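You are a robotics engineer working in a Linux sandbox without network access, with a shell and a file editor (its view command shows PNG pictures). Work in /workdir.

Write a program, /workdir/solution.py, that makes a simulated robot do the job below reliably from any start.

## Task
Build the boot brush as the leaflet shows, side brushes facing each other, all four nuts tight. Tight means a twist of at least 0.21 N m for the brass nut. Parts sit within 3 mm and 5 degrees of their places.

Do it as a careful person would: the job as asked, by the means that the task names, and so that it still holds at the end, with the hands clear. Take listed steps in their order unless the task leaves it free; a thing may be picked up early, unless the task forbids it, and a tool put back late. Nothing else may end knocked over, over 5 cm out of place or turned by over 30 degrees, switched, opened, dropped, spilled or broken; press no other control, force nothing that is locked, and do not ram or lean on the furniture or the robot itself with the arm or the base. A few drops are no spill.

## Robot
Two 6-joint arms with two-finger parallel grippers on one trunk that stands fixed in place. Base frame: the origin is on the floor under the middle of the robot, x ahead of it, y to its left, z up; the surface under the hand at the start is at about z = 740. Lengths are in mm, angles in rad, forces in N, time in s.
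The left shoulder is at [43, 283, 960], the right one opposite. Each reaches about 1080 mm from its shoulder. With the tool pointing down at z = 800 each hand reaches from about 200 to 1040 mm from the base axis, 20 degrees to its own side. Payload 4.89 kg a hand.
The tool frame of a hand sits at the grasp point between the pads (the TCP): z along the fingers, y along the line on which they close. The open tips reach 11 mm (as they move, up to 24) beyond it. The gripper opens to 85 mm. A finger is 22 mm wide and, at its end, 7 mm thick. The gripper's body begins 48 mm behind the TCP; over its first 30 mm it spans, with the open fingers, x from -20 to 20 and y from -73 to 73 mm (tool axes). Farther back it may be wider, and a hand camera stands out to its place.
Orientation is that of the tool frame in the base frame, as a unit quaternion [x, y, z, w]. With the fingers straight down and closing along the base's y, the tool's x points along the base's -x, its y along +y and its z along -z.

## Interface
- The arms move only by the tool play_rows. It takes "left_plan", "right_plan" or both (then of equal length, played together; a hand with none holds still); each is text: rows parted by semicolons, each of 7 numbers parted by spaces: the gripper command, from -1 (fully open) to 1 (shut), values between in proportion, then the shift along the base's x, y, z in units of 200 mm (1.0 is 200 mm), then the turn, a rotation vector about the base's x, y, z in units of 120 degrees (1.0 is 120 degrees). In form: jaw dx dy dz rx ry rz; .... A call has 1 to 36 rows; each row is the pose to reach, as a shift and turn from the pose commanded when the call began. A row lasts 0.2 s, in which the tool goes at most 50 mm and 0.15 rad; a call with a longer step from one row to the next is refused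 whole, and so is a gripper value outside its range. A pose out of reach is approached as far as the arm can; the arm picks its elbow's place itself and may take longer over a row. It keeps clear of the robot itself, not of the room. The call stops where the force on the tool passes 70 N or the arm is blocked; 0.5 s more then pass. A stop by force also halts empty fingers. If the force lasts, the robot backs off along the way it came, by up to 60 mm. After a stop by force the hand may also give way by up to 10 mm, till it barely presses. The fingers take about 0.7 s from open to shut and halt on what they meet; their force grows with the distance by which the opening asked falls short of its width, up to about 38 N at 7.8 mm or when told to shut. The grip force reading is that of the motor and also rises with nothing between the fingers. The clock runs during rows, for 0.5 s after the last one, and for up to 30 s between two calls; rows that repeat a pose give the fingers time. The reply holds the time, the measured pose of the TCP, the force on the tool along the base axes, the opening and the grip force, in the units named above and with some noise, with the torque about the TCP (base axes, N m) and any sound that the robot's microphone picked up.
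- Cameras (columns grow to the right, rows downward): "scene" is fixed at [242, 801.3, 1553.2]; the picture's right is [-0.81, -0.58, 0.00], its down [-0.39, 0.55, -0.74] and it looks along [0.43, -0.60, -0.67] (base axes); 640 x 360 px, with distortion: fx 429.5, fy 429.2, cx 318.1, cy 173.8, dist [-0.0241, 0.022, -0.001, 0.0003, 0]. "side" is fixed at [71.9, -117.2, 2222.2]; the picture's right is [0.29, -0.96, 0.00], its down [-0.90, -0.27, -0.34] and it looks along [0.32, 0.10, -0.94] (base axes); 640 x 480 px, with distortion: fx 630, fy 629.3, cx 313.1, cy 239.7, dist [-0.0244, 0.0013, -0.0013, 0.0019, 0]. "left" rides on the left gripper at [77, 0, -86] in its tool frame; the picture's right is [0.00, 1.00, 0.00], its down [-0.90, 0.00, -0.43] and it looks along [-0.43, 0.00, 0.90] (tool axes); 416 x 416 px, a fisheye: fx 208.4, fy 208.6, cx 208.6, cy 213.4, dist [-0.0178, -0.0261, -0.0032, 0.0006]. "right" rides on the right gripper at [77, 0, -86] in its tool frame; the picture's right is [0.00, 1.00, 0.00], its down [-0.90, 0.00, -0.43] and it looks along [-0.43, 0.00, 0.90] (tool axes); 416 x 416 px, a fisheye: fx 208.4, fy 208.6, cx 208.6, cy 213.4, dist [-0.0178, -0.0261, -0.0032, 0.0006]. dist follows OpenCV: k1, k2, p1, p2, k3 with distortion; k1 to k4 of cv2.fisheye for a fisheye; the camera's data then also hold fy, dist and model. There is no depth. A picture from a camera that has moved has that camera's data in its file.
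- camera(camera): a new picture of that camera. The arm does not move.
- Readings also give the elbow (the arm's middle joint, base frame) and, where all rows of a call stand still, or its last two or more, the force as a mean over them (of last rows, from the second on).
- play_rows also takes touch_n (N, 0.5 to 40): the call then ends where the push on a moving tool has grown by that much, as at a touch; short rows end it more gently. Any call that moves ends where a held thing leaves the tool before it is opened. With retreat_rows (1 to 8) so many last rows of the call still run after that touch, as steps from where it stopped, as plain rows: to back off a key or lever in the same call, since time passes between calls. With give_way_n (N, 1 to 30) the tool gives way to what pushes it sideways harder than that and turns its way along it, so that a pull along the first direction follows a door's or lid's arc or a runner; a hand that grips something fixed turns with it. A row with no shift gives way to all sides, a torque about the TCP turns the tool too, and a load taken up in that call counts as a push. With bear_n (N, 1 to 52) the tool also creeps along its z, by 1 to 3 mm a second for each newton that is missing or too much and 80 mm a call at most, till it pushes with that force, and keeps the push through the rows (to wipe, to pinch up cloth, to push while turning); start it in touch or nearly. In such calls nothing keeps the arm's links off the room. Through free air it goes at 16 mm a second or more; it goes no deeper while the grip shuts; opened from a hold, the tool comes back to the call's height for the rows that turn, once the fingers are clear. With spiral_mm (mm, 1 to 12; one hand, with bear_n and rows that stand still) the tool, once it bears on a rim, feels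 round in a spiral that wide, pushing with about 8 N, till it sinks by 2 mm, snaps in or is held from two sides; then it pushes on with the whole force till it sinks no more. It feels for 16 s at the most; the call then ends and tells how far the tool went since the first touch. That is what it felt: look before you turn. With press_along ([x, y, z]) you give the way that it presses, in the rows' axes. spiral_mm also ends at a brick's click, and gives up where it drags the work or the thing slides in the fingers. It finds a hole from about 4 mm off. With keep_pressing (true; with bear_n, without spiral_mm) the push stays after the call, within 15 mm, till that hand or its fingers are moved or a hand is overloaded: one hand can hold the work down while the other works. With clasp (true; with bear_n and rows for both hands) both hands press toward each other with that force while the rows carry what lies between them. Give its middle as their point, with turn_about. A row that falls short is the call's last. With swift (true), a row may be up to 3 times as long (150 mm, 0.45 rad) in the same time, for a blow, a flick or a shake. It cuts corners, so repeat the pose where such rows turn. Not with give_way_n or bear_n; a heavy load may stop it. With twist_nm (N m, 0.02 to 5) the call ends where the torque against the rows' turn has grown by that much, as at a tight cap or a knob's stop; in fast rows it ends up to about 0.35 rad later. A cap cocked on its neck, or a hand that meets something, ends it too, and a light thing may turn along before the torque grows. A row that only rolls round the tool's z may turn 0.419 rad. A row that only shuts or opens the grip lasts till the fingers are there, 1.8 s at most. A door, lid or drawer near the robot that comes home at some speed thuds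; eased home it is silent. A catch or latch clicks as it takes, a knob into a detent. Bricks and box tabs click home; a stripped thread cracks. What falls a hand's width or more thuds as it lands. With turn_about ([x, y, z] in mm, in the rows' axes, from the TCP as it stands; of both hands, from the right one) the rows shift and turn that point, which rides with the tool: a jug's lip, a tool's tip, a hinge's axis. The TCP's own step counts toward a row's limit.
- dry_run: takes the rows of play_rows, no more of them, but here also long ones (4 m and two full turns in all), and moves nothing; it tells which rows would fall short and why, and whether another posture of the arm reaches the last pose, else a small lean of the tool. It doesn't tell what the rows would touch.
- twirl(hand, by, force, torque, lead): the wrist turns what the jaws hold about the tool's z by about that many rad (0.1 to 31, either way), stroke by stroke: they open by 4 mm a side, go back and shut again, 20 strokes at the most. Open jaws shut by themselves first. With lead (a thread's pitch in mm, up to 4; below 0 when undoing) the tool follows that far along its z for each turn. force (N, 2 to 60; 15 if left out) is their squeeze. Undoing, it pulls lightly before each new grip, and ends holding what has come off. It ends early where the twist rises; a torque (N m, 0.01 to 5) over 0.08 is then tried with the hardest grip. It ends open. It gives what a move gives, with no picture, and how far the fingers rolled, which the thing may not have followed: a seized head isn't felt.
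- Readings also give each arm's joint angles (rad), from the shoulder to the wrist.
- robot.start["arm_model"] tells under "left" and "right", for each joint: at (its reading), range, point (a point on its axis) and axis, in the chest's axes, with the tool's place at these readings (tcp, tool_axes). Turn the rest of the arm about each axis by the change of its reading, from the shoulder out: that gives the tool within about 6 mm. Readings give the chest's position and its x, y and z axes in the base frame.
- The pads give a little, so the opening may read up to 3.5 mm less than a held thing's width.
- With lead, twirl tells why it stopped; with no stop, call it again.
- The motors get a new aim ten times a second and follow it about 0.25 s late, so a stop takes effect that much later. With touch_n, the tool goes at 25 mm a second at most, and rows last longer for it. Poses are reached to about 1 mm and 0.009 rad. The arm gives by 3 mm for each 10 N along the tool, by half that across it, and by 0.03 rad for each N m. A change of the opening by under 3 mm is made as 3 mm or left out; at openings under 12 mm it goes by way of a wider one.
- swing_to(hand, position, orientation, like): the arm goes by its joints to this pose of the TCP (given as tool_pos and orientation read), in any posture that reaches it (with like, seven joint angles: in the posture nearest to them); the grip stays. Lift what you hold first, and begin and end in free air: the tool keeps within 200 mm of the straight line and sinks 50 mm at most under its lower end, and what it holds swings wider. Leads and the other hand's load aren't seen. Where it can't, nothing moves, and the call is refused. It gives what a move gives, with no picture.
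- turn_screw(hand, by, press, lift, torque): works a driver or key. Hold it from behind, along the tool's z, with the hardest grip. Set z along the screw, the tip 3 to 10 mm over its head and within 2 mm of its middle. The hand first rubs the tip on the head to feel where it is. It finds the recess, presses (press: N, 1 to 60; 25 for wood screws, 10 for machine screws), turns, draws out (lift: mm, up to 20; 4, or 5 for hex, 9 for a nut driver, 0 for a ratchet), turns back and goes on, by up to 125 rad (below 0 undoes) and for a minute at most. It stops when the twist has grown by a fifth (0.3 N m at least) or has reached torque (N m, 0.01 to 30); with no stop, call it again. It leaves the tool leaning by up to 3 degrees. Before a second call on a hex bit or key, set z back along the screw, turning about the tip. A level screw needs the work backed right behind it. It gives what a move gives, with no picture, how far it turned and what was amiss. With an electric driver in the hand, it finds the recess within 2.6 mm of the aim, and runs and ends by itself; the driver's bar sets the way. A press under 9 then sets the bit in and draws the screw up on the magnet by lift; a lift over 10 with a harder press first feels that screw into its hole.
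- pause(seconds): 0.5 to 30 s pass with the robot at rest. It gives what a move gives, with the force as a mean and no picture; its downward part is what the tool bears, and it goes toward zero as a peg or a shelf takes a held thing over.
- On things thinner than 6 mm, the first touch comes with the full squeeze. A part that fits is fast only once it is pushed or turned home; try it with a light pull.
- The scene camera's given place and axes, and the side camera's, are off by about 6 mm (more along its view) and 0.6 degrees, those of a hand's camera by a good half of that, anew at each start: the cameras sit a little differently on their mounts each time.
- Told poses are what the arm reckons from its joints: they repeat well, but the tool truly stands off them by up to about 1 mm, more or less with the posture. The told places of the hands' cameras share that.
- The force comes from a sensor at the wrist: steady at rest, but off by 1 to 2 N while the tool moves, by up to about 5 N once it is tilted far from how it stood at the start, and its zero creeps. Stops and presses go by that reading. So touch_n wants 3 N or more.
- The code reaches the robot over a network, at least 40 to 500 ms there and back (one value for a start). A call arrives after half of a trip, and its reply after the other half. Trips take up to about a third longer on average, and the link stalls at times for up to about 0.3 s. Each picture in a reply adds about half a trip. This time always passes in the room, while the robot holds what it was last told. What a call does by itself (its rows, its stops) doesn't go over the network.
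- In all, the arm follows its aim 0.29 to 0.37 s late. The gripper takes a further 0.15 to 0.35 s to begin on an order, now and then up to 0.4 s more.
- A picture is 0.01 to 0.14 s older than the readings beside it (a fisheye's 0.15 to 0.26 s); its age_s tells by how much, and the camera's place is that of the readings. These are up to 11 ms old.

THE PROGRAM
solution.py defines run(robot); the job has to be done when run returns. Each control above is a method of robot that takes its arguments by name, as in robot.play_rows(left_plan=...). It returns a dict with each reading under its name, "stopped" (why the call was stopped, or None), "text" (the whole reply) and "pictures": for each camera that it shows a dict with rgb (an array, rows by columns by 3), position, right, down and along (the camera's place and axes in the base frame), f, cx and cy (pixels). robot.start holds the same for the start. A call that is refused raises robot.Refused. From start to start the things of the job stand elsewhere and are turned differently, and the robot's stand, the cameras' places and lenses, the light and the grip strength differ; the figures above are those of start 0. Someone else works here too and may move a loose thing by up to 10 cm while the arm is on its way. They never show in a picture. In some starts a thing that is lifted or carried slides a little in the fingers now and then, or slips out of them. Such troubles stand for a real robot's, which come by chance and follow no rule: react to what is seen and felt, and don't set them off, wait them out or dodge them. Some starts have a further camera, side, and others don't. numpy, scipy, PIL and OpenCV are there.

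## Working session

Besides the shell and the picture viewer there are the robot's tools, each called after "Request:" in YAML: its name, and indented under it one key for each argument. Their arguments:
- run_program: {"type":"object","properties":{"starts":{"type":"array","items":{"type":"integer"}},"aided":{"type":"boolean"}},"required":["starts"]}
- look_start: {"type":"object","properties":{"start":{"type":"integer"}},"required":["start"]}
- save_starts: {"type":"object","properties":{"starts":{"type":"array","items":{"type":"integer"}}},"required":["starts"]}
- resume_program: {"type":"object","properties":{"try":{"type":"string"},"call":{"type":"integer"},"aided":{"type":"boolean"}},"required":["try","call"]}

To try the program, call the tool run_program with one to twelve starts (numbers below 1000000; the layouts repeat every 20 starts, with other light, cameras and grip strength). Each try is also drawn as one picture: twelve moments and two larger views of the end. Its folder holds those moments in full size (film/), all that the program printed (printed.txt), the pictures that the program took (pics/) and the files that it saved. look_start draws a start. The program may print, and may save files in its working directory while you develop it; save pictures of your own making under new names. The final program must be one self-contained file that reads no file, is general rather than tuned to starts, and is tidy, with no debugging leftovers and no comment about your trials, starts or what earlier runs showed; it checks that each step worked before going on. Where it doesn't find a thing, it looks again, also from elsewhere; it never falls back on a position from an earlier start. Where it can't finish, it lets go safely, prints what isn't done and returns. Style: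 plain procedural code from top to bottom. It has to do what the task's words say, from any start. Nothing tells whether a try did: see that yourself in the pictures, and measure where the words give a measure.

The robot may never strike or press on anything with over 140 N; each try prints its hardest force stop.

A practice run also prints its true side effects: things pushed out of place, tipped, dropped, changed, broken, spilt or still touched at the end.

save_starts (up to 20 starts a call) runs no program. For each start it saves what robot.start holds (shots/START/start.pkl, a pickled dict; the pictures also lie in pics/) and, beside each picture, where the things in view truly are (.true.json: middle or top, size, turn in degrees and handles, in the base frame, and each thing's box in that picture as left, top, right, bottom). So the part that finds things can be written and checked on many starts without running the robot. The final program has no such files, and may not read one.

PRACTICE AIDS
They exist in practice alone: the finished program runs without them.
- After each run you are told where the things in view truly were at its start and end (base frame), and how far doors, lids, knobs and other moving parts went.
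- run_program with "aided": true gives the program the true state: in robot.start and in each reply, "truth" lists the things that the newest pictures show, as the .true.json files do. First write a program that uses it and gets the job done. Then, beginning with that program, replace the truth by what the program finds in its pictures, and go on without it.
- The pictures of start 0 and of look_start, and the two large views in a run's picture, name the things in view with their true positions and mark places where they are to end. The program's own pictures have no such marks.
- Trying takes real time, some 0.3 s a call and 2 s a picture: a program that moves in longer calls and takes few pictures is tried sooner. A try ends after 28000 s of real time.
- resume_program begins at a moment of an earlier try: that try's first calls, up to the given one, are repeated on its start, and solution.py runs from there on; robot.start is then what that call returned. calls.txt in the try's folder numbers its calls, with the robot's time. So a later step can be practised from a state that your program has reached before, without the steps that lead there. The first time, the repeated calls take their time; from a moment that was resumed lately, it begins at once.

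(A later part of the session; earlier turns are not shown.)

```bash
cd /workdir && cat src/40_job.py
```

```text
# ---------------------------------------------------------------- looking round

def can_look_from(job, arm, pose):
    points = hand_skin(gap_of(job, arm), load_boxes(job, arm))
    return in_reach(arm, pose) and clearance(job, arm, pose, points, scene_boxes(job)) > 20


def views_from(job, arm, poses):
    """Pictures from those of the poses that the hand can take."""
    views = []
    for pose in poses:
        if can_look_from(job, arm, pose):
            travel(job, arm, pose, rest=3)
            views.append(take_view(job, arm))
            mark_materials(job, views[-1])
    return views


def survey(job, shift):
    """Pictures of the whole table from above, by both hands."""
    views = []
    for arm, side in ARMS.items():
        make_room(job, arm)
        spots = np.add([(470, 450), (750, 450), (750, 270), (730, 90), (470, 90), (470, 270)], shift)
        views += views_from(job, arm, [frame(x, side * y, job.table + SURVEY_HEIGHT) for x, y in spots])
    return views


def calibrate(job, arm):
    """Find how the camera sits on the hand, from views all round the base."""
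    x, y, _ = moved(job.base.pose, (0, -14, 0))
    make_room(job, arm)
    stances = ((-2, 0, 210, 0), (-1, 20, 260, 0.3), (0, 0, 210, 0), (0, 90, 220, -0.45), (1, 20, 260, 0.3), (2, 0, 210, 0))
    views = views_from(job, arm, [frame(x, y, job.table + height, yaw + azimuth(arm, (x, y))) @ frame(-back, pitch=pitch)
                                  for yaw, back, height, pitch in stances])
    pose, mount, match = fit_mount(job, views, job.base) if len(views) > 2 else (None, None, 0)
    if match < 0.7:
        raise Trouble("the base does not look as it should")
    job.base.pose, job.mount[arm] = pose, mount
    job.calibrated[arm] = pose[2, 3]
    job.table = np.mean(list(job.calibrated.values()))


def inspect(job, thing):
    """Take a camera round a part to see just how it lies, and forget the part if it is not there."""
    x, y, _ = moved(thing.pose, middle_of(thing.kind))
    top, tours = max(heights_of(thing.kind, thing.pose).max(), job.table + 35), {arm: [] for arm in ARMS}
    for arm, (yaw, back) in product(ARMS, ((-2.3, 70), (-0.8, 70), (0, -40), (0.8, 70), (2.3, 70))):
        poses = [frame(x, y, top + height, yaw + azimuth(arm, (x, y))) @ frame(-back) for height in (60, 110, 170)]
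        tours[arm] += [pose for pose in poses if can_look_from(job, arm, pose)][:1]
    arm = max(ARMS, key=lambda arm: (len(tours[arm]), ARMS[arm] * y))
    make_room(job, arm)
    set_gap(job, arm, 85)
    views = views_from(job, arm, tours[arm])
    match, thing.pose = fit_fallen(job, views, thing) if views else (0, thing.pose)
    if match < 0.22:
        forget(job, thing)
    else:
        settle_lie(job, views, thing)


def take_stock(job):
    """Free both hands and find everything on the table anew, from other places too if need be."""
    free_hands(job)
    views, untouched = [], len(job.calibrated) < len(ARMS)
    for shift in SURVEY_SHIFTS:
        views += survey(job, shift)
        find_table(job, views)
        if not find_base(job, views):
            continue
        if len(job.calibrated) < len(ARMS):
            find_standing(job, views, SHAPES)
            for arm in reversed(ARMS):
                calibrate(job, arm)
        check_things(job, views)
        find_standing(job, views, SHAPES if untouched else ["leaflet"])
        find_fallen(job, views)
        for thing in job.things:
            if thing.lie is None:
                inspect(job, thing)
        if not any(missing(job, kind) for kind in SHAPES):
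            break
    if not job.calibrated:
        raise Trouble("the base is nowhere to be seen")


def look_at(job, arm, thing, poses):
    """Measure where a thing stands, and make sure that the last view still agrees. Returns the views."""
    views = views_from(job, arm, poses)
    if not views:
        raise Trouble(f"no view of the {thing.kind}")
    pose, match = fit_standing(job, views, thing)
    put_at(job, thing, pose)
    last_pose, last_match = fit_standing(job, views[-1:], thing)
    if min(match, last_match) < 0.25 or norm((last_pose - pose)[:3, 3]) > 4:
        raise Trouble(f"the {thing.kind} is not where it was")
    return views


# ---------------------------------------------------------------- picking up and setting down

def holds(x, y, z, width, turns, back=0.0, margin=14.0):
    """Grips at a point of a part: the hand's pose on it, what lies between the fingers and how far they open."""
    return [SimpleNamespace(pose=frame(x, y, z, np.radians(turn)) @ frame(back), width=width,
                            gap=min(85, width + margin), merit=0, lies=["upright"]) for turn in turns]


# grips: how the part is held to fit it. entry: how far over its seat it first meets its guides.
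# short: how far over its seat the fingers have to let it go. guides: how far out the points
# lie that must line up.
HANDLING = {
    "sole brush": SimpleNamespace(grips=holds(0, 0, 28, 36, (0, 180), back=8), entry=10, short=0, guides=35),
    "heel bar": SimpleNamespace(grips=holds(0, 0, 32, 16, (0, 180)), entry=16, short=0, guides=45),
    "cheek": SimpleNamespace(grips=holds(0, -8.5, 99, 15, (0, 180), margin=12), entry=130, short=0, guides=55),
    "side brush": SimpleNamespace(grips=holds(0, 0, 61, 72, (90, 270)), entry=60, short=17, guides=36),
    "top rail": SimpleNamespace(grips=holds(0, 0, 24.4, 32, (0, 180)), entry=25, short=0, guides=55),
    "nut": SimpleNamespace(grips=holds(0, 0, 26.5, 30, range(0, 360, 45)), entry=17, short=0, guides=0),
}


# Where a part can be pinched just to move it: a box of it, and the axis along which the fingers close on that.
PINCHES = {
    "sole brush": [(box(-50, 50, -17.3, 17.3, 0, 40), axis) for axis in (1, 2)],
    "heel bar": [(box(-60, 60, -8, 8, 0, 33), axis) for axis in (1, 2)],
    "cheek": [(box(-25, 25, -16, -1, 45, 105), 1), (box(-70, 70, -16, 16, 0, 45), 1)]
    + [(box(30 * s, 70 * s, y, 16, z, 105), axis) for s in (-1, 1) for y, z, axis in ((-16, 0, 1), (-1, 45, 0))],
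    "side brush": [(box(-36, 36, -6, 6, 0, 59), 0), (box(-25, 25, -6, 38, 4, 55), 1), (box(-25, 25, 6, 38, 4, 55), 2)],
    "top rail": [(box(-70, 70, -16, 16, 0, 8), axis) for axis in (1, 2)],
    "nut": [(boxes_at(frame(yaw=k * np.pi / 4), [box(-3, 3, -15, 15, 4, 14)])[0], 1) for k in range(4)],
}
LEANS = [np.radians(quarter + more) for quarter in range(0, 360, 90) for more in (0, 22, 37, 45, 53, 68)]


@lru_cache
def hand_corners(*gaps):
    return skin([part for gap in gaps for part in hand_boxes(gap)] + grown(WRIST_BOXES, 5), 500)


def pinch_at(kind, pinch, approach, slide):
    """The deepest grip on a pinch box from this side that keeps clear of the part itself, and
    of the table in each lie in which the hand then points down. None if the pads get too little hold."""
    (middle, half), axis = pinch
    grid = np.stack(np.meshgrid(*[np.arange(0.5 - h, h) if k != axis else 0 for k, h in enumerate(half)]), -1)
    face = moved(inv(approach) @ middle, grid.reshape(-1, 3))
    x, top = face[face[:, 2] > face[:, 2].max() - 0.1].mean(0)[[0, 2]]
    width = 2 * half[axis]
    gap, tip = min(85, width + 14), tip_reach(width)
    pose, lies = approach @ frame(x + slide, 0, top + tip - 36), []
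    for lie, turn in LIES.items():
        hand = laid(kind, turn, 0, 0, 0) @ pose
        if tilt_of(hand) < 0.96 and abs(hand[2, 1]) < 0.01:
            pose = pose @ frame(z=max(0, 2.5 - moved(hand, hand_corners(width, gap))[:, 2].min()) / hand[2, 2])
            lies.append(lie)
    while lies:
        spots = moved(inv(pose) @ approach, face)
        under = spots[(abs(spots[:, 0]) < 11) & (spots[:, 2] > -tip) & (spots[:, 2] < 30 - tip)]
        if len(under) < min(75, 0.4 * len(face), 3 * size_of(kind).min()):
            break
        if all(distance(moved(pose, finger_skin(opening)), SHAPES[kind].boxes) > room
               for opening, room in ((gap, 3), (width + 3, 0.4))):
            merit = (5 * min(1, len(under) / min(300, len(face))) - abs(under[:, 0].mean()) / 4
                     - norm(moved(pose, under.mean(0)) - middle_of(kind)) / 12
                     - 4 * max(tilt_of(LIES[lie] @ pose) for lie in lies))
            return SimpleNamespace(pose=pose, width=width, gap=gap, lies=lies, merit=merit)
        pose = pose @ frame(z=3)
    return None


@lru_cache
def spare_grips(kind):
    """Grips from all sides that do for moving a part, and for turning it from one of their lies into another."""
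    grips, slides = [], np.linspace(-1, 1, 11) * max(11, size_of(kind).max() / 4)
    for pinch, lean, camera in product(PINCHES[kind], LEANS, (0, np.pi)):
        closing = [frame(yaw=np.pi / 2), frame(), frame(roll=np.pi / 2)][pinch[1]]
        approach = pinch[0][0] @ closing @ frame(pitch=lean) @ frame(yaw=camera)
        grips += [pinch_at(kind, pinch, approach, slide) for slide in slides]
    return sorted(filter(None, grips), key=lambda grip: -grip.merit)


def room_at(job, arm, pose, gap, load=(), without=()):
    """The hand's clearance on its way straight down to the pose; below zero if it is out of reach."""
    way = [raised(pose, height) for height in (0, 30, 60, 100)]
    if not all(in_reach(arm, at) for at in way):
        return -50
    points, obstacles = hand_skin(gap, load), scene_boxes(job, without) + grown(job.walls, 20)
    return min(clearance(job, arm, at, points, obstacles) for at in way)


def whim(job):
    """A random addition to a merit, so that after a setback another way gets its turn."""
    return job.setbacks * job.dice.normal()


def pick(job, arm, thing, grip):
    make_room(job, arm)
    lie, thing.lie = thing.lie, None
    if lie == "upright":
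        set_gap(job, arm, 85)
        above = frame(*coords(raised(thing.pose @ grip.pose, 65))[:4])
        if not any(can_look_from(job, arm, pose) for pose in (above, raised(above, 60))):
            above = raised(above, 70)
        look_at(job, arm, thing, [above @ frame(60, z=30), raised(above, 60), above])
    goal = thing.pose @ grip.pose
    set_gap(job, arm, grip.gap)
    travel(job, arm, raised(goal, 65))
    if lower(job, arm, goal, 6, 4) > 2:
        raise Trouble(f"the fingers met something on their way down to the {thing.kind}")
    land(job, arm, goal, [(0, 0, 0)], 0.5)
    set_gap(job, arm, 0)
    if abs(gap_of(job, arm) - grip.width) > 3.5:
        set_gap(job, arm, grip.gap)
        raise Trouble(f"the fingers did not close on the {thing.kind}")
    x, _, z, _, pitch, _ = coords(inv(hand_pose(job, arm)) @ goal)
    thing.home, thing.width = thing.pose, gap_of(job, arm)
    thing.pose, thing.holder = frame(x, 0, z, pitch=pitch) @ inv(grip.pose), arm
    if any(grip is other for other in HANDLING[thing.kind].grips):
        thing.pose = fit_held(job, take_view(job, arm), thing)
    move(job, arm, raised(goal, 25), step=15, rest=2)
    check_hold(job, arm)
    thing.lie = lie


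def check_hold(job, arm):
    thing = held_by(job, arm)
    if abs(gap_of(job, arm) - thing.width) > 1.5:
        raise Trouble(f"the {thing.kind} has slid in the fingers")


def set_down(job, arm, place):
    """Stand what the hand holds on the table, feeling for the touch."""
    thing = held_by(job, arm)
    goal = place @ inv(thing.pose)
    make_room(job, arm)
    travel(job, arm, raised(goal, 45))
    lower(job, arm, raised(goal, -5), 6)
    thing.pose, thing.holder = place, None
    set_gap(job, arm, min(85, thing.width + 12))
    move(job, arm, raised(job.aim[arm], 65), step=15)


def free_hands(job):
    """Put what the hands hold back where it came from, and raise them."""
    for arm in ARMS:
        if held_by(job, arm):
            set_down(job, arm, held_by(job, arm).home)
    for arm in ARMS:
        rise(job, arm)
        set_gap(job, arm, 85)


def over_table(job, point, margin):
    middle, half = job.top[0]
    return (np.abs(moved(inv(middle), (*point[:2], 0)))[:2] < half[:2] - margin).all()


def roomy_spots(job, arm):
    """Some spots on the table with room round them, in easy reach of both arms if may be: merit, x, y."""
    obstacles, spots, apart = scene_boxes(job), [], []
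    for x, y in product(range(280, 900, 25), range(-600, 601, 25)):
        hand = frame(x, y, job.table + 120, azimuth(arm, (x, y)))
        if in_reach(arm, hand, 40) and over_table(job, (x, y), 85):
            room = distance(np.array([[x, y, job.table + 10], [x, y, job.table + 120]]), obstacles)
            spots.append((min(room, 130) + 60 * all(in_reach(other, hand, 50) for other in ARMS) - abs(y) / 50, x, y))
    for spot in sorted(spots, reverse=True):
        if all(np.hypot(spot[1] - x, spot[2] - y) > 60 for _, x, y in apart):
            apart.append(spot)
    return apart[:20]


def free_place(job, arm, lie):
    """A roomy pose on the table in this lie for what the hand holds, from which it can be taken on further."""
    thing, places = held_by(job, arm), []
    kind, gap = thing.kind, min(85, thing.width + 12)
    for (merit, x, y), yaw in product(roomy_spots(job, arm), np.arange(12) * np.pi / 6):
        place = laid(kind, frame(yaw=yaw) @ LIES[lie], x, y, job.table)
        hand = place @ inv(thing.pose)
        room = room_at(job, arm, hand, gap, load_boxes(job, arm))
        if room > 10:
            places.append((min(room, 35) + merit / 4 - strain(arm, raised(hand, 100)) + whim(job), place))
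    places = [place for _, place in sorted(places, key=lambda entry: -entry[0])]
    if not places:
        raise Trouble(f"no room to set the {kind} down")
    onward = [grip for grip in spare_grips(kind) if lie in grip.lies and best_lie(kind, grip) != lie][:40]
    grips = onward if turns_left(kind, lie) else HANDLING[kind].grips
    return next((place for place in places[:25] if any(ways_to_pick(job, new_thing(kind, place), grips))), places[0])


# ---------------------------------------------------------------- fitting a part

def search_pattern(guides):
    """Shifts of a part to try in turn, nearest first."""
    shifts = [frame()]
    for radius, count in ((0.65, 6), (1.3, 10)):
        shifts += [frame(radius * np.cos(a), radius * np.sin(a)) for a in np.arange(count) * 2 * np.pi / count]
        if guides:
            shifts += [frame(yaw=sign * radius / guides) for sign in (-1, 1)]
    return shifts


def enter(job, arm, thing, seat):
    """Feel the held part onto its guides with light touches, lifting it between them."""
    how = HANDLING[thing.kind]
    guides = moved(thing.pose, [(-how.guides, 0, 0), (how.guides, 0, 0)])
    check_hold(job, arm)
    if lower(job, arm, seat @ frame(z=how.entry + 1.5) @ inv(thing.pose), 6) > 1.5:
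        raise Trouble(f"the {thing.kind} hangs lower in the fingers than it did")
    for shift in search_pattern(how.guides):
        land(job, arm, seat @ shift @ frame(z=how.entry + 1.5) @ inv(thing.pose), guides, 0.3)
        start = job.aim[arm]
        for depth in (3.2, 5, 7.5):
            play(job, arm, [raised(start, -depth)] * 2)
            if give_of(job, arm) > 2.2:
                break
        else:
            return
        move(job, arm, start)
    raise Trouble(f"the {thing.kind} did not go on")


def line_up(job, arm, thing, seat):
    """Bring the held part over its seat and measure that from close by. Returns the seat's pose."""
    how, base = HANDLING[thing.kind], job.base
    high = base.pose @ seat @ frame(z=max(STUD_TOP + 25 - seat[2, 3], how.entry + 25)) @ inv(thing.pose)
    views = look_at(job, arm, base, [high @ frame(y=side) for side in (-50, 50, 0)])
    near = base.pose @ seat @ frame(z=how.entry + 12) @ inv(thing.pose)
    travel(job, arm, at_height(near, high[2, 3]))
    if lower(job, arm, near, 8, 5) > 2:
        raise Trouble(f"the {thing.kind} met something on its way down")
    views += [take_view(job, arm, settle=True)]
    put_at(job, base, fit_standing(job, views, base, (2.5, 1.5, 1.5), (1, 1, 0.05, 0.005))[0])
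    if thing.kind != "side brush":
        return base.pose @ seat
    cheek = min((t for t in job.things if t.kind == "cheek"), key=lambda t: norm((t.pose - near)[:2, 3]))
    return fit_standing(job, views, cheek, (4, 2.5, 1.5, 1.5), (1, 1, 0.05, 0.01))[0] @ IN_SLOT


def press_home(job, arm, thing, goal):
    """Slide the part down its guides, let go and press on its top, which also tells its height."""
    how, grip = HANDLING[thing.kind], inv(thing.pose)
    end = at_height(job.aim[arm], (goal @ grip)[2, 3] + how.short)
    if lower(job, arm, raised(end, -3 * (not how.short)), 8) > 11:
        raise Trouble(f"the {thing.kind} did not go all the way down")
    thing.holder = None
    set_gap(job, arm, thing.width + 5)
    top = goal[2, 3] + max(middle[2, 3] + half[2] for middle, half in SHAPES[thing.kind].boxes) + tip_reach(0)
    move(job, arm, at_height(job.aim[arm], top + how.short + 14), step=15)
    set_gap(job, arm, 0)
    proud = lower(job, arm, at_height(job.aim[arm], top - 4), 8) - 4
    move(job, arm, at_height(job.aim[arm], top + how.short + 25), step=15)
    if abs(proud) > 2.5:
        set_gap(job, arm, thing.width + 8)
        lower(job, arm, at_height(end, (goal @ grip)[2, 3] + max(proud, how.short)), 6)
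        set_gap(job, arm, 0)
        thing.holder = arm
        raise Trouble(f"the {thing.kind} stands {proud:.0f} mm off its seat")


def screw_down(job, arm, thing, goal):
    """Turn the nut down its thread till it is tight, setting the hand to its height again and again."""
    grip = goal @ inv(thing.pose)
    lower(job, arm, at_height(job.aim[arm], grip[2, 3] + THREAD - 1), 5, 1)
    forget(job, thing)
    set_gap(job, arm, 44)
    rolled, misses, stops = 0.0, 0, 0
    while rolled < 80 and misses < 3 and stops < 3:
        left = max(0, THREAD - PITCH * rolled / (2 * np.pi))
        move(job, arm, frame(*goal[:2, 3], grip[2, 3] + left, coords(job.aim[arm])[3]), rest=1)
        job.read = job.robot.twirl(hand=arm, by=10, lead=PITCH, torque=NUT_TORQUE)
        job.aim[arm], stopped = hand_pose(job, arm), job.read["stopped"] or ""
        rolled += job.read["fingers rolled"]
        misses += "nothing" in stopped
        stops += bool(stopped)
        set_gap(job, arm, 44)
        if "torque asked" in stopped and PITCH * rolled / (2 * np.pi) > THREAD - 1.2:
            break
    else:
        if misses == 3:
            raise Trouble("the nut is not on its stud")
        job.flaws.append("a nut is on its stud, but may not be tight")
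    job.things.append(thing)
    move(job, arm, raised(job.aim[arm], 40), step=15)


def fit(job, arm, thing, seat):
    goal = line_up(job, arm, thing, seat)
    enter(job, arm, thing, goal)
    (screw_down if thing.kind == "nut" else press_home)(job, arm, thing, goal)
    thing.pose, thing.holder, thing.seat = goal, None, seat


# ---------------------------------------------------------------- the order of work

def strain(arm, pose):
    """How awkward a pose is for the arm."""
    return 0.7 * abs(wrist_turn(arm, pose)) + max(0, stretch(arm, pose) - 650) / 25


def ways_to_pick(job, thing, grips):
    """The arms and grips that can take the thing, each with its merit."""
    for arm, grip in product(ARMS, grips):
        pose = thing.pose @ grip.pose
        if tilt_of(pose) < 0.96 and moved(pose, hand_corners(grip.width, grip.gap))[:, 2].min() > job.table - 0.5:
            room = room_at(job, arm, pose, grip.gap, without=[thing])
            if room > 2:
                yield min(room, 12) + grip.merit - strain(arm, raised(pose, 100)) + whim(job), arm, grip


def ways_to_seat(job, kind, arm, grip, seats):
    """The seats, turned as the part allows, to which the arm can bring it in this grip, each with its merit."""
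    how, ways = HANDLING[kind], []
    for number, seat in enumerate(seats):
        for spin in {"cheek": [0], "side brush": [0], "nut": range(0, 360, 90)}.get(kind, [0, 180]):
            turned = seat @ frame(yaw=np.radians(spin))
            end = job.base.pose @ turned @ grip.pose
            if in_reach(arm, raised(end, max(STUD_TOP - seat[2, 3], how.entry) + 25)):
                room = room_at(job, arm, raised(end, how.short), grip.width + 5)
                ways.append((min(room, 8) - strain(arm, raised(end, how.entry)), number, turned))
    return ways


def loose_parts(job):
    return [thing for thing in job.things if thing.kind in HANDLING and thing.seat is None]


def choose(job, kind, seats):
    """The loose part, the arm, the grip and the seat that leave the hand most room, or None."""
    grips, ways = HANDLING[kind].grips, []
    ends = {(arm, id(grip)): ways_to_seat(job, kind, arm, grip, seats) for arm in ARMS for grip in grips}
    for thing in loose_parts(job):
        for merit, arm, grip in ways_to_pick(job, thing, grips) if thing.kind == kind else []:
            ways += [(merit + more, thing, arm, grip, number, seat) for more, number, seat in ends[arm, id(grip)]]
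    return max(ways, key=lambda way: way[0])[1:] if ways else None


def best_lie(kind, grip):
    return min(grip.lies, key=lambda lie: turns_left(kind, lie))


def rearrange(job, wanted):
    """Carry one of the wanted parts to a better place, turning it toward upright; or else its nearest neighbour."""
    for thing in sorted(loose_parts(job), key=lambda thing: min(norm((thing.pose - w.pose)[:2, 3]) for w in wanted)):
        kind, ways = thing.kind, ways_to_pick(job, thing, spare_grips(thing.kind))
        way = max(ways, key=lambda way: way[0] - 20 * turns_left(kind, best_lie(kind, way[2])), default=None)
        if way:
            _, arm, grip = way
            pick(job, arm, thing, grip)
            thing.lie = None
            set_down(job, arm, free_place(job, arm, best_lie(kind, grip)))
            inspect(job, thing)
            if thing.lie is None:
                raise Trouble(f"the {kind} is not where it was set down")
            return
    raise Trouble(f"no hand can get at the {wanted[0].kind}")


THREAD, PITCH, NUT_TORQUE = 7.5, 1.25, 0.3
IN_SLOT = frame(0, 5.5, 45)
STEPS = [
    ("sole brush", [frame(0, 0, BOARD_TOP)]),
    ("sole brush", [frame(0, y, BOARD_TOP) for y in (-52, 52)]),
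    ("heel bar", [frame(0, -97, BOARD_TOP)]),
    ("cheek", [frame(100 * side, 0, BOARD_TOP, side * np.pi / 2) for side in (-1, 1)]),
    ("side brush", [frame(100 * side, 0, BOARD_TOP, side * np.pi / 2) @ IN_SLOT for side in (-1, 1)]),
    ("top rail", [frame(100 * side, 0, BOARD_TOP + 105, np.pi / 2) for side in (-1, 1)]),
    ("nut", [frame(x, y, BOARD_TOP + 113) for x, y in STUDS]),
]


def fit_next(job, kind, seats):
    """Fit one part of this kind and strike its seat from the list. Returns whether that worked."""
    job.setbacks = 0
    for _ in range(16):
        try:
            if not job.known:
                take_stock(job)
                job.known = True
            wanted = [thing for thing in loose_parts(job) if thing.kind == kind]
            fallen = [thing for thing in loose_parts(job) if thing.lie != "upright"]
            if not wanted:
                raise Trouble(f"no {kind} is to be seen")
            way = None if fallen else choose(job, kind, seats)
            if way:
                thing, arm, grip, number, seat = way
                pick(job, arm, thing, grip)
                fit(job, arm, thing, seat)
                del seats[number]
                return True
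            rearrange(job, fallen or wanted)
        except (Trouble, job.robot.Refused) as trouble:
            print(f"Looking again: {trouble}.")
            job.known, job.setbacks = False, min(3, job.setbacks + 0.5)
    return False


def run(robot):
    base = new_thing("base", frame(z=-1000))
    job = SimpleNamespace(robot=robot, read=robot.start, table=740.0, top=[], walls=[], base=base, things=[base],
                          known=False, calibrated={}, flaws=[], setbacks=0, dice=np.random.default_rng(0),
                          mount={arm: nominal_mount() for arm in ARMS}, jaw={arm: -1.0 for arm in ARMS})
    job.aim = {arm: hand_pose(job, arm) for arm in ARMS}
    steps = [(kind, list(seats)) for kind, seats in STEPS]
    for kind, seats in steps:
        while seats and fit_next(job, kind, seats):
            pass
        if seats:
            break
    try:
        free_hands(job)
        for arm in ARMS:
            park(job, arm)
    except (Trouble, robot.Refused) as trouble:
        job.flaws.append(str(trouble))
    job.flaws += [f"{len(seats)} x {kind} not fitted" for kind, seats in steps if seats]
    print("Not done: " + "; ".join(job.flaws) if job.flaws else "The boot brush is built and all four nuts are tight.")
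```

```bash
cd /workdir && cat dev/h_rec.py; cat dev/wrap.py; cat dev/fake2.py; cat dev/rec.sh; cat dev/q.py; cat dev/ed.py
```

```text
# ---- practice harness: let parts fall, then see whether the program's own recovery stands them up
def recover(job):
    job.setbacks = 0; unseen = 0
    for _ in range(8):
        try:
            if not job.known:
                take_stock(job); job.known = True
            fallen = [t for t in loose_parts(job) if t.lie != "upright"]
            if not fallen:
                return not any(missing(job, k) for k in SHAPES)
            rearrange(job, fallen)
        except (Trouble, job.robot.Refused) as e:
            _log('Looking again:', e); job.known, job.setbacks = False, min(3, job.setbacks + .5)
            unseen += 'no hand' in str(e)
            if unseen > 1: break
    return False
def _run(robot):
    base = new_thing("base", frame(z=-1000))
    job = SimpleNamespace(robot=robot, read=robot.start, table=740.0, top=[], walls=[], base=base, things=[base], known=True, calibrated={}, flaws=[], setbacks=0, dice=np.random.default_rng(0),
                          mount={arm: nominal_mount() for arm in ARMS}, jaw={arm: -1.0 for arm in ARMS})
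    job.aim = {arm: hand_pose(job, arm) for arm in ARMS}
    take_stock(job)
    rng = np.random.default_rng(int(abs(job.base.pose[0, 3] * 100)))
    for kind in list(rng.permutation(KINDS[:-1])) + KINDS[-1:]:
        try:
            ways = [(w, t) for t in job.things if t.kind == kind for w in ways_to_pick(job, t, HANDLING[kind].grips)]
            if not ways: continue
            (_, arm, grip), thing = max(ways, key=lambda w: w[0][0] + 5 * rng.normal())
            pick(job, arm, thing, grip)
            pts = hand_skin(60, load_boxes(job, arm)); c = coords(job.aim[arm])
            for _ in range(30):
                P = frame(c[0], c[1], c[2] + rng.uniform(30, 70), c[3], rng.uniform(-.3, .3), rng.choice([-1, 1]) * rng.uniform(.6, .9))
                if kind == 'cheek' and (P @ thing.pose)[2, 1] < 0 and not FACE_DOWN: continue
                if in_reach(arm, P) and all(clearance(job, arm, q, pts, scene_boxes(job) + job.top) > 8 for q in between(arm, at_height(job.aim[arm], P[2, 3]), P)): break
            else: P = raised(job.aim[arm], 100)
            move(job, arm, at_height(job.aim[arm], P[2, 3]), P)
            forget(job, thing); job.known = False
            set_gap(job, arm, 85); robot.pause(seconds=1.5)
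            _log('DROP', kind)
        except Trouble as e:
            _log('Looking again (harness):', e); job.known = False
        ok = recover(job)
        _log('RESULT', kind, ok, [(u['name'], u['tilt']) for u in _T[0] if u['tilt']])
        if not ok: break
    free_hands(job)
KINDS = ['nut', 'heel bar', 'sole brush', 'side brush', 'cheek']; FACE_DOWN = False


# ---- dev logging
import pickle, traceback, copy
import warnings; warnings.simplefilter('ignore')
np.set_printoptions(suppress=True, precision=2, linewidth=220)
_V = []
_J = []
def _log(*a):
    j = _J[0] if _J else None
    print('[%4.0f]' % (j.read['time_s'] if j else 0), *a)
def _c(P):
    c = coords(P); c[3:] = np.degrees(c[3:]); return c
def _wrap(name, after=None, before=None):
    f = globals()[name]
    def g(*a, **k):
        if not _J and hasattr(a[0], 'robot'): _J.append(a[0])
        s = before(*a, **k) if before else None
        r = f(*a, **k)
        if after: after(r, s, *a, **k)
        return r
    globals()[name] = g
_T = []
_NM = {'boot brush base': 'base', 'wooden cheek': 'cheek', 'brass nut': 'nut', 'boot brush leaflet': 'leaflet'}
_CE = {'sole brush': (0, 0, 20), 'heel bar': (0, 0, 16.6), 'cheek': (0, 0, 52.5), 'side brush': (0, 16, 29.5), 'top rail': (0, 0, 4), 'nut': (0, 0, 7)}
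def _true_held(job, arm):
    t = held_by(job, arm); H = hand_pose(job, arm); c = moved(H @ t.pose, _CE[t.kind])
    L = [u for u in _T[0] if _NM.get(u['name'], u['name']) == t.kind]
    if not L: return 'unseen'
    u = min(L, key=lambda u: norm(c - u['centre']))
    return '%s tilt %s' % (((np.array(u['centre']) - c) @ H[:3, :3]).round(1), u['tilt'])
def _view(r, s, job, arm, **k):
    r.id = len(_V); r.time = job.read['time_s']; r.things = copy.deepcopy(job.things)
    r.truth = _T[0] if _T else None
    if r.truth and held_by(job, arm): _log('  true', _true_held(job, arm))
    v = copy.copy(r); v.rgb = np.clip(r.rgb, 0, 255).astype(np.uint8); v.fits = r.fits = []; _V.append(v)
_wrap('take_view', _view)
def _fs(r, s, job, views, thing, *a, **k):
    if _FIND: return
    for v in views: v.fits.append((thing.kind, r[0], False))
    _log('  fit', thing.kind, 'v', [v.id for v in views], 'd', _c(inv(thing.pose) @ r[0])[:4], 'm %.2f' % r[1])
_FIND = []
_wrap('fit_standing', _fs)
def _fh(r, s, job, view, thing, *a, **k):
    view.fits.append((thing.kind, r, True))
    _log('  held', thing.kind, 'v', view.id, 'd', _c(r @ inv(thing.pose))[0].round(2), 'gap', view.gap)
_wrap('fit_held', _fh)
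def _ft(r, s, job, *a):
    _FIND.clear(); _log('found', [(t.kind, *(int(round(v)) for v in _c(t.pose)[[0, 1, 3]])) for t in job.things if not any(t is u for u in s)], 'missing', [k for k in SHAPES if missing(job, k)])
_wrap('find_standing', _ft, lambda job, *a: _FIND.append(1) or list(job.things))
_wrap('check_things', lambda r, s, job, *a: (_FIND.clear(), [_log('lost', t.kind, t.lie, _c(t.pose)[:2]) for t in s if not any(t is u for u in job.things)]), lambda job, *a: _FIND.append(1) or list(job.things))
def _near_true(kind, c):
    L = [u for u in (_T[0] if _T else []) if _NM.get(u['name'], u['name']) == kind]
    if not L: return ''
    u = min(L, key=lambda u: norm(c - u['centre'])); return 'true %s tilt %s' % ((np.array(u['centre']) - c).round(), u['tilt'])
def _ff(r, s, job, views, thing):
    c = moved(r[1], middle_of(thing.kind))
    for v in views: v.__dict__.setdefault('fits', []).append((thing.kind, r[1], 'fallen'))
    _log('  fallen', thing.kind, 'v', [v.id for v in views], 'm %.2f' % r[0], c.round(), lie_of(r[1]), 'lean %.0f' % np.degrees(np.arccos(min(1, LIES[lie_of(r[1])][2, :3] @ r[1][2, :3]))), 'z %.0f' % (heights_of(thing.kind, r[1]).min() - job.table), _near_true(thing.kind, c))
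_wrap('fit_fallen', _ff)
_wrap('settle_lie', lambda r, s, job, views, t: _log('LIE', t.kind, t.lie))
_wrap('find_base', lambda r, s, job, *a: (_FIND.clear(), _log('base', r, _c(job.base.pose)[:4])), lambda job, *a: _FIND.append(1))
_wrap('set_down', lambda r, s, job, arm, p: _log('SET DOWN', s.kind, lie_of(s.pose), s.pose[:2, 3].round()), lambda job, arm, p: held_by(job, arm))
_wrap('take_stock', None, lambda job: _log('STOCK'))
_wrap('fit_mount', lambda r, s, job, views, base: _log('mount', views[0].arm, len(views), _c(r[0])[:4], _c(inv(nominal_mount()) @ r[1]), '%.2f' % r[2]))
_wrap('pick', None, lambda job, arm, t, grip: _log('PICK', arm, t.kind, t.lie, t.pose[:2, 3].round(), 'grip', grip.pose[:3, 3].round(), 'w', grip.width, 'tilt %.0f' % np.degrees(tilt_of(t.pose @ grip.pose)), 'merit %.1f' % grip.merit))
_wrap('fit', None, lambda job, arm, t, seat: _log('PLACE', arm, t.kind, _c(seat)[:4]))
import sys
def _lower(r, s, job, arm, *a, **k):
    who = sys._getframe(2).f_code.co_name
    if r > 1.2 or _N[0] - s[0] > s[1] + 2: _log('  lower', who, 'left %.1f' % r, 'calls', _N[0] - s[0] - s[1])
_wrap('lower', _lower, lambda job, arm, goal, force, step=2.0: (_N[0], 1))
_N = [0]
def _play(r, s, job, arm, poses, **k):
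    _N[0] += 1
    pass
    if _ENTER and len(poses) == 2 and poses[0] is poses[1] and not _LAND:
        if len(_ENTER) > 1: _ENTER[-1] = _ENTER[-1].split('>')[0] + '>%.1f' % (hand_pose(job, arm)[2, 3] - _ENTER[0])
_ENTER = []; _LAND = []
_wrap('play', _play)
def _land(r, s, job, arm, goal, points, within):
    _LAND.clear()
    if _ENTER:
        e = _c(inv(_G[0]) @ hand_pose(job, arm)); _ENTER.append('(%.1f %.1f %.1f n%d)' % (e[0], e[1], e[3], _N[0] - s))
_wrap('land', _land, lambda *a: _LAND.append(1) or _N[0])
_G = []
_enter = enter
def enter(job, arm, thing, seat):
    _G[:] = [seat @ frame(z=HANDLING[thing.kind].entry) @ inv(thing.pose)]; _ENTER[:] = [_G[0][2, 3]]
    try: return _enter(job, arm, thing, seat)
    finally:
        _log('  probes', len(_ENTER) - 1, *(_ENTER[1:] if len(_ENTER) < 6 else _ENTER[1:3] + ['..'] + _ENTER[-2:])); _ENTER.clear()
_run = run
class _R:
    def __init__(s, r): s.r = r; s.n = 0
    def __getattr__(s, n):
        f = getattr(s.r, n)
        if n in ('start', 'Refused'): return f
        def g(**k):
            r = f(**k); s.n += 1
            if 'truth' in r: _T[:] = [r['truth']]
            if r.get('stopped') and 'as was asked' not in r['stopped'] and n != 'twirl': _log('  STOP call', s.n, r['left_wrist_force'], r['right_wrist_force'], r['stopped'], r['left_tool_pos'], r['right_tool_pos'])
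            extra = {q: r[q] for q in r if not q.startswith(('left', 'right', 'chest', 'time', 'truth', 'text', 'pictures', 'stopped', 'taken'))}
            if n == 'twirl':
                a = k['hand']; _log('  twirl', r[a + '_tool_pos'][2], r[a + '_wrist_force'], r[a + '_finger_gap'], '|', r['stopped'], '|', extra)
            elif extra: _log('  extra call', s.n, extra)
            return r
        return g
def run(robot):
    try: _run(_R(robot))
    except Exception: print(traceback.format_exc()[-450:])
    finally:
        if _J: pickle.dump(dict(views=_V, mount=_J[0].mount, things=_J[0].things, top=_J[0].top), open('log.pkl', 'wb'))
        print('\n' * 3 + ' ' * 2500)
import sys,warnings; warnings.simplefilter('ignore')
ARG=sys.argv; exec(open('/workdir/dev/fake.py').read().split("if __name__=='__main__':")[0])
CASES=[('sole brush','face up'),('sole brush','upside down'),('heel bar','face down'),('cheek','face up'),('side brush','face up'),('side brush','face down'),('side brush','on one end'),('nut','upside down'),('nut','on one end')]
if len(ARG)>3: CASES=[tuple(c.split(':')) for c in ARG[3].replace('_',' ').split(',')]
def _run(robot):
    base=new_thing("base",frame(z=-1000))
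    job=SimpleNamespace(robot=robot,read=robot.start,table=740.0,top=[],walls=[],base=base,things=[base],known=False,calibrated={},flaws=[],setbacks=0,dice=np.random.default_rng(0),mount={arm:nominal_mount() for arm in ARMS},jaw={arm:-1.0 for arm in ARMS})
    job.aim={arm:hand_pose(job,arm) for arm in ARMS}; take_stock(job); rng=np.random.default_rng(S.s+int(ARG[1])*100); out=[]
    P0=[t.pose for t in job.things]
    for kind,lie in CASES:
        for t,P in zip(job.things,P0): t.pose=P; t.lie='upright'
        ts=[t for t in job.things if t.kind==kind]; t=ts[rng.integers(len(ts))]; old=t.pose
        for _ in range(200):
            t.pose=laid(kind,frame(yaw=rng.uniform(0,6.3))@LIES[lie],*(old[:2,3]+rng.normal(0,40,2)),740)
            if distance(skin(boxes_at(t.pose,SHAPES[kind].boxes),6),scene_boxes(job,[t]))>0: break
        t.lie=lie; S.seq=''; S.log=[]; t0=time.time(); c=t.pose[:2,3].round()
        try:
            for n in range(5):
                if t.lie=='upright': break
                rearrange(job,[t])
            else: S.log.append('LOOP')
        except Trouble as e:
            S.log.append(str(e)+str(c))
            try: free_hands(job)
            except Trouble: 
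                for u in job.things: u.holder=None
        extra=len(S.log)-turns_left(kind,lie)
        if extra or t.lie!='upright': out.append('%s/%s: %s'%(kind,lie,S.log))
        S.tm.append(time.time()-t0)
    _print(S.s,out,'max %.0fs'%max(S.tm),[n for n in S.notes if not n.startswith('SET') and 'room' not in n][:3],min(n for n,k in S.nv if k=='insp'),flush=True)
_sd2=set_down
def set_down(job,arm,p):
    t=held_by(job,arm); _sd2(job,arm,p); S.log.append(t.kind[:4]+'>'+lie_of(p).replace('on one ','').replace('on the other ',''))
_tr=travel
def travel(job,arm,goal,rest=0):
    try: _tr(job,arm,goal,rest)
    except Trouble:
        def c(P): q=coords(P); return '%s %s st%.0f wt%.1f'%(q[:3].round(),np.degrees(q[3:]).round(),stretch(arm,P),wrist_turn(arm,P))
        S.log.append(c(job.aim[arm])+' -> '+c(goal)); raise
for s in eval(ARG[2]):
    S.s=s; S.T=[true_pose(t) for t in things(s)]; S.rows=0; S.notes=[]; S.nv=[]; S.seq=''; S.tm=[]
    if s in LEAF: S.T.append(('leaflet',frame(*LEAF[s][:2],740,LEAF[s][2])))
    S.base=[P for k,P in S.T if k=='base'][0]
    r=R(); r.start=pickle.load(open('/workdir/shots/%d/start.pkl'%s,'rb')); _run(r)
for s in "$@"; do echo "== $s"; sh /workdir/dev/pr.sh $s 2000 | awk '/DROP/{p=1} p' | grep -v "  fit \|  true \| base \|found \[\]\|  held\|STOCK\|extra call" | sed -E 's/v \[[0-9, ]*\] //; s/ +/ /g; s/\. / /g; s/\.\]/]/g; s/ brush//g; s/upside down/UD/g; s/on (one|the other) end/end/; s/; the commanded.*//' | cut -c1-${W:-170}; done
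import sys,pickle,glob,warnings,copy,time; warnings.simplefilter('ignore')
for _f in sorted(glob.glob('/workdir/src/*.py')): exec(open(_f).read())
np.set_printoptions(suppress=True,precision=1,linewidth=200)
def loadrun(d):
    L=pickle.load(open('/workdir/runs/'+d+'/log.pkl','rb')); job=SimpleNamespace(table=740.,mount=L['mount'],things=L['things'],walls=[],top=L.get('top',[]),setbacks=0,dice=np.random.default_rng(0))
    job.base=job.things[0]
    for v in L['views']: v.rgb=v.rgb.astype(np.float32)
    return job,L['views']
def img(v,scale=1.5,crop=None,gain=1):
    im=np.clip(v.rgb*gain,0,255).astype(np.uint8)
    if crop: im=im[crop[1]:crop[3],crop[0]:crop[2]]
    return cv2.resize(im,None,fx=scale,fy=scale,interpolation=cv2.INTER_CUBIC)
def sheet(ims,cols,out='/workdir/dev/m.png'):
    h=max(i.shape[0] for i in ims); w=max(i.shape[1] for i in ims)
    W=np.zeros((h*((len(ims)+cols-1)//cols),w*min(cols,len(ims)),3),np.uint8)
    for k,i in enumerate(ims): W[h*(k//cols):h*(k//cols)+i.shape[0],w*(k%cols):w*(k%cols)+i.shape[1]]=i if i.ndim==3 else i[...,None]
    cv2.imwrite(out,W[...,::-1])
def c6(P): q=coords(P); q[3:]=np.degrees(q[3:]); return q.round()
def sub(path, *pairs):
    s=open(path).read()
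    for a,b in pairs:
        assert s.count(a)==1,(path,a,s.count(a))
        s=s.replace(a,b)
    open(path,'w').write(s)
def cut(path,start,end,new):
    s=open(path).read(); a=s.index(start); b=s.index(end,a) if end else len(s)
    open(path,'w').write(s[:a]+new+s[b:])
S,V,F,M,J=['/workdir/src/%s.py'%n for n in ('10_shapes','20_vision','25_fallen','30_motion','40_job')]
```

```bash
cd /workdir && export OMP_NUM_THREADS=1 && (timeout 550 python3 dev/fake2.py 1 "range(0,10)" > dev/o1.txt 2>&1 & timeout 550 python3 dev/fake2.py 1 "range(10,20)" > dev/o2.txt 2>&1; wait); cat dev/o1.txt dev/o2.txt | cut -c1-400
```

```text
0 ["sole brush/face up: ['sole>face up', 'sole>end', 'sole>upright']", "sole brush/upside down: ['sole>upside down', 'sole>end', 'sole>upright']", "side brush/face up: ['side>face up', 'side>upside down']"] max 16s [] 5
1 ["nut/upside down: ['nut>upside down', 'nut>upside down', 'nut>upside down', 'nut>upside down', 'nut>upside down', 'LOOP']", "nut/on one end: ['nut>end', 'nut>upright']"] max 25s [] 4
2 ["sole brush/face up: ['sole>face up', 'sole>end', 'sole>upright']", "side brush/face up: ['side>face up', 'side>upright']", "nut/upside down: ['nut>upside down', 'nut>upside down', 'nut>upside down', 'nut>upside down', 'nut>upside down', 'LOOP']", "nut/on one end: ['nut>upright', 'sole>upright', 'nut>end', 'nut>upright']"] max 23s [] 3
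3 ["cheek/face up: ['chee>face up', 'chee>upright']", "side brush/face down: ['side>face down', 'side>upside down']"] max 10s [] 3
4 ["side brush/face up: ['side>face up', 'side>upright']", "side brush/face down: ['side>face down', 'side>upright']", "nut/upside down: ['nut>upside down', 'nut>face up', 'nut>upright']"] max 12s [] 3
5 ["nut/on one end: ['nut>end', 'nut>upright']"] max 8s [] 4
6 ["nut/on one end: ['nut>upright', 'side>upright', 'nut>end', 'nut>upright']"] max 23s [] 4
10 ["sole brush/upside down: ['sole>upside down', 'sole>end', 'sole>upright']", "cheek/face up: ['chee>face up', 'chee>upright']", "side brush/face up: ['side>face up', 'side>upside down']"] max 20s [] 3
11 ["nut/upside down: ['nut>upside down', 'nut>face up', 'nut>upright']"] max 14s [] 4
12 ["side brush/face up: ['side>face up', 'side>upside down']", "nut/upside down: ['nut>upside down', 'nut>face down', 'nut>upright']"] max 12s [] 4
13 ["side brush/face up: ['side>face up', 'side>upside down']", "side brush/face down: ['side>face down', 'side>upright']", "nut/upside down: ['nut>upside down', 'nut>end', 'nut>upright']"] max 10s [] 5
14 ["heel bar/face down: ['heel>face down', 'heel>end', 'heel>upright']", "side brush/face up: ['side>face up', 'side>upright']", "side brush/on one end: ['side>end', 'side>upside down']"] max 11s [] 4
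15 ["cheek/face up: ['chee>face up', '[ 802. -356.  808.] [-30.  37.  -0.] st782 wt-0.4 -> [ 535. -298.  863.] [ 60. -53.   0.] st261 wt1.5', 'no clear way for the right hand[ 745. -264.]', 'chee>face up']", "side brush/face up: ['side>face up', 'side>face up', 'side>face up', 'side>face up', 'side>face up', 'LOOP']"] max 27s [] 4
16 [] max 9s [] 4
17 ["side brush/face up: ['side>face up', 'side>upside down']", "side brush/on one end: ['side>end', 'side>upside down']", "nut/upside down: ['nut>upside down', 'nut>end', 'nut>upright']", "nut/on one end: ['nut>end', 'nut>upright']"] max 12s [] 4
```

```bash
cd /workdir && cat dev/fake.py; cat dev/t_pinch.py
```

```text
import sys,glob,time,pickle,traceback
for _f in sorted(glob.glob('/workdir/src/*.py')): exec(open(_f).read())
sys.path.insert(0,'/workdir/dev'); from truth import things
np.set_printoptions(suppress=True,precision=1,linewidth=200)
NM={'boot brush base':'base','wooden cheek':'cheek','brass nut':'nut','boot brush leaflet':'leaflet'}
def true_pose(t):
    k=NM.get(t['name'],t['name']); T=frame(*t['centre'][:2],740,np.radians(t['yaw']))
    off={'base':frame(y=14),'cheek':frame(yaw=np.pi/2),'top rail':frame(yaw=np.pi/2),'side brush':frame(16,yaw=np.pi/2),'leaflet':frame(y=-96.5,yaw=np.pi/2)}.get(k,np.eye(4))
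    return k,T@off
LEAF={8:(857,57,-0.11),13:(880,-60,0),14:(900,60,0)}
S=SimpleNamespace()
def setread(job,arm,P):
    job.read[arm+'_tool_pos']=list(P[:3,3]); job.read[arm+'_orientation']=list(Rotation.from_matrix(P[:3,:3]@np.diag([-1.,1,-1])).as_quat())
def play(job,arm,poses,**k):
    S.rows+=len(poses)
    for A,P in zip([job.aim[arm]]+list(poses),poses):
        ang=Rotation.from_matrix(P[:3,:3]@A[:3,:3].T).magnitude()
        if ang>0.149 or norm((P-A)[:3,3])>49.5: S.notes.append('STEP %s %.3f %.0f %s'%(arm,ang,norm((P-A)[:3,3]),P[:3,3]))
        if stretch(arm,P)>817 or stretch(arm,P)<120 or abs(wrist_turn(arm,P))>2.96: S.notes.append('REACH %s %s %.0f %.2f'%(arm,P[:3,3],stretch(arm,P),wrist_turn(arm,P)))
    job.aim[arm]=poses[-1]; setread(job,arm,poses[-1]); job.read['stopped']=None
def set_gap(job,arm,gap):
    job.read[arm+'_finger_gap']=gap if gap else S.w
def take_view(job,arm,**k): return SimpleNamespace(arm=arm)
def mark_materials(*a): pass
def fit_standing(job,views,thing,*a,**k):
    S.nv.append((len(views),thing.kind)); return thing.pose,1
def fit_held(job,view,thing,*a): return thing.pose
def fit_mount(job,views,base):
    if len(views)<5: S.notes.append('calib%d'%len(views))
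    return base.pose,nominal_mount(),1
def find_base(job,views): put_at(job,job.base,S.base); return True
def check_things(job,views): pass
def find_fallen(job,views): pass
def fit_fallen(job,views,thing):
    S.nv.append((len(views),'insp')); return 1,thing.pose
_sl=settle_lie
def settle_lie(job,views,thing):
    k=thing.kind; P=thing.pose; _sl(job,views,thing)
    if k=='nut' and lie_of(P)=='upside down': thing.lie='upside down'; thing.pose=laid(k,LIES[thing.lie],*thing.pose[:2,3],740)
def find_standing(job,views,kinds):
    if len(job.things)==1: job.things+=[new_thing(k,P) for k,P in S.T if k!='base']
TAB={0:(395,-615),1:(397,-762),2:(245,-615),3:(295,-565),4:(245,-665),5:(345,-612),6:(245,-615),7:(295,-762),8:(397,-615),9:(345,-662),10:(295,-715),11:(295,-615),12:(295,-665),13:(447,-760),14:(445,-615),15:(397,-615),16:(397,-662),17:(295,-712),18:(295,-665),19:(395,-615)}
def find_table(job,views):
    x0,y0=TAB[S.s%20]; x,y=343,694; pose=frame(x0+x,y0+y,740)
    job.top=boxes_at(pose,[box(-x,x,-y,y,-20,0)]); job.walls=boxes_at(pose,[box(x+25,x+600,-y-600,y+600,0,1000)]+[box(-x-500,x+25,s*(y+100),s*(y+600),0,1000) for s in (-1,1)])
_pick=pick
def pick(job,arm,thing,grip):
    S.w=grip.width; r=room_at(job,arm,thing.pose@grip.pose,grip.gap,without=[thing])
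    if r<6: S.notes.append('%s room %.0f'%(thing.kind,r))
    S.seq+=arm[0]; _pick(job,arm,thing,grip)
_sd=set_down
def set_down(job,arm,p):
    t=held_by(job,arm); _sd(job,arm,p); S.notes.append('SET %s %s'%(t.kind,t.pose[:2,3]))
_lower=lower
def lower(job,arm,goal,force,*a):
    return _lower(job,arm,goal,force,*a)+(4 if job.read[arm+'_finger_gap']==S.w and not held_by(job,arm) else 0)
_enter=enter
def enter(job,arm,thing,seat):
    how=HANDLING[thing.kind]; r=room_at(job,arm,seat@frame(z=how.short)@inv(thing.pose),thing.width+5)
    if r<-2.5: S.notes.append('%s seatroom %.0f'%(thing.kind,r))
    _enter(job,arm,thing,seat)
class R:
    Refused=KeyError
    def twirl(s,**k): s.start['stopped']='the twist at the wrist rose to the torque asked for'; s.start['fingers rolled']=40; return s.start
_print=print
def print(*a,**k):
    if 'is built' not in str(a[0]): _print(*a,**k)
def go(s,seed=None):
    S.s=s; S.T=[true_pose(t) for t in things(s)]; S.rows=0; S.notes=[]; S.nv=[]; S.seq=''
    if s in LEAF: S.T.append(('leaflet',frame(*LEAF[s][:2],740,LEAF[s][2])))
    if seed is not None:
        rng=np.random.default_rng(seed*100+s); job=SimpleNamespace(walls=[],things=[new_thing(k,P) for k,P in S.T])
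        P=np.array([P[:2,3] for k,P in S.T if k!='leaflet']); lo,hi=P.min(0),P.max(0)
        for t in job.things:
            if t.kind=='leaflet': continue
            old=t.pose
            for _ in range(30):
                d=rng.uniform(-70,70,2)*(0.3 if t.kind=='base' else 1); t.pose=frame(*d)@old@frame(yaw=rng.uniform(-3.14,3.14)*(0.05 if t.kind=='base' else 1))
                if (t.pose[:2,3]>lo-20).all() and (t.pose[:2,3]<hi+20).all() and distance(skin(boxes_at(t.pose,SHAPES[t.kind].boxes),6),scene_boxes(job,[t]))>15: break
            else: t.pose=old
        S.T=[(t.kind,t.pose) for t in job.things]
    S.base=[P for k,P in S.T if k=='base'][0]
    r=R(); d=pickle.load(open('/workdir/shots/%d/start.pkl'%s,'rb')); r.start=d; t0=time.time()
    try: run(r)
    except Exception: print(traceback.format_exc()[-400:])
    print(s,seed,S.seq,'rows',S.rows,'%.0fs'%(time.time()-t0),S.notes[:8],[k for n,k in S.nv[:0]],flush=True)
if __name__=='__main__':
    seed=None if sys.argv[1]=='-' else int(sys.argv[1])
    for s in (map(int,sys.argv[2:]) if sys.argv[2:] else range(20)): go(s,seed)
import glob,time,collections
for _f in sorted(glob.glob('/workdir/src/*.py')): exec(open(_f).read())
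np.set_printoptions(suppress=True,precision=0,linewidth=200)
for k in PINCHES:
    t0=time.time(); G=spare_grips(k); print(k,len(G),'%.1fs'%(time.time()-t0))
    by=collections.defaultdict(list)
    for g in G: by[tuple(g.lies)].append(g)
    for L,gs in by.items():
        if 'on the other end' in L or (k in('sole brush','heel bar','top rail','nut') and 'face down' in L): continue
        g=gs[0]; print('   ',L,len(gs),'merit %.1f'%g.merit,'w',g.width,'tip',moved(g.pose,(0,0,-tip_reach(g.width))),'tilts',[round(np.degrees(tilt_of(LIES[l]@g.pose))) for l in L])
```

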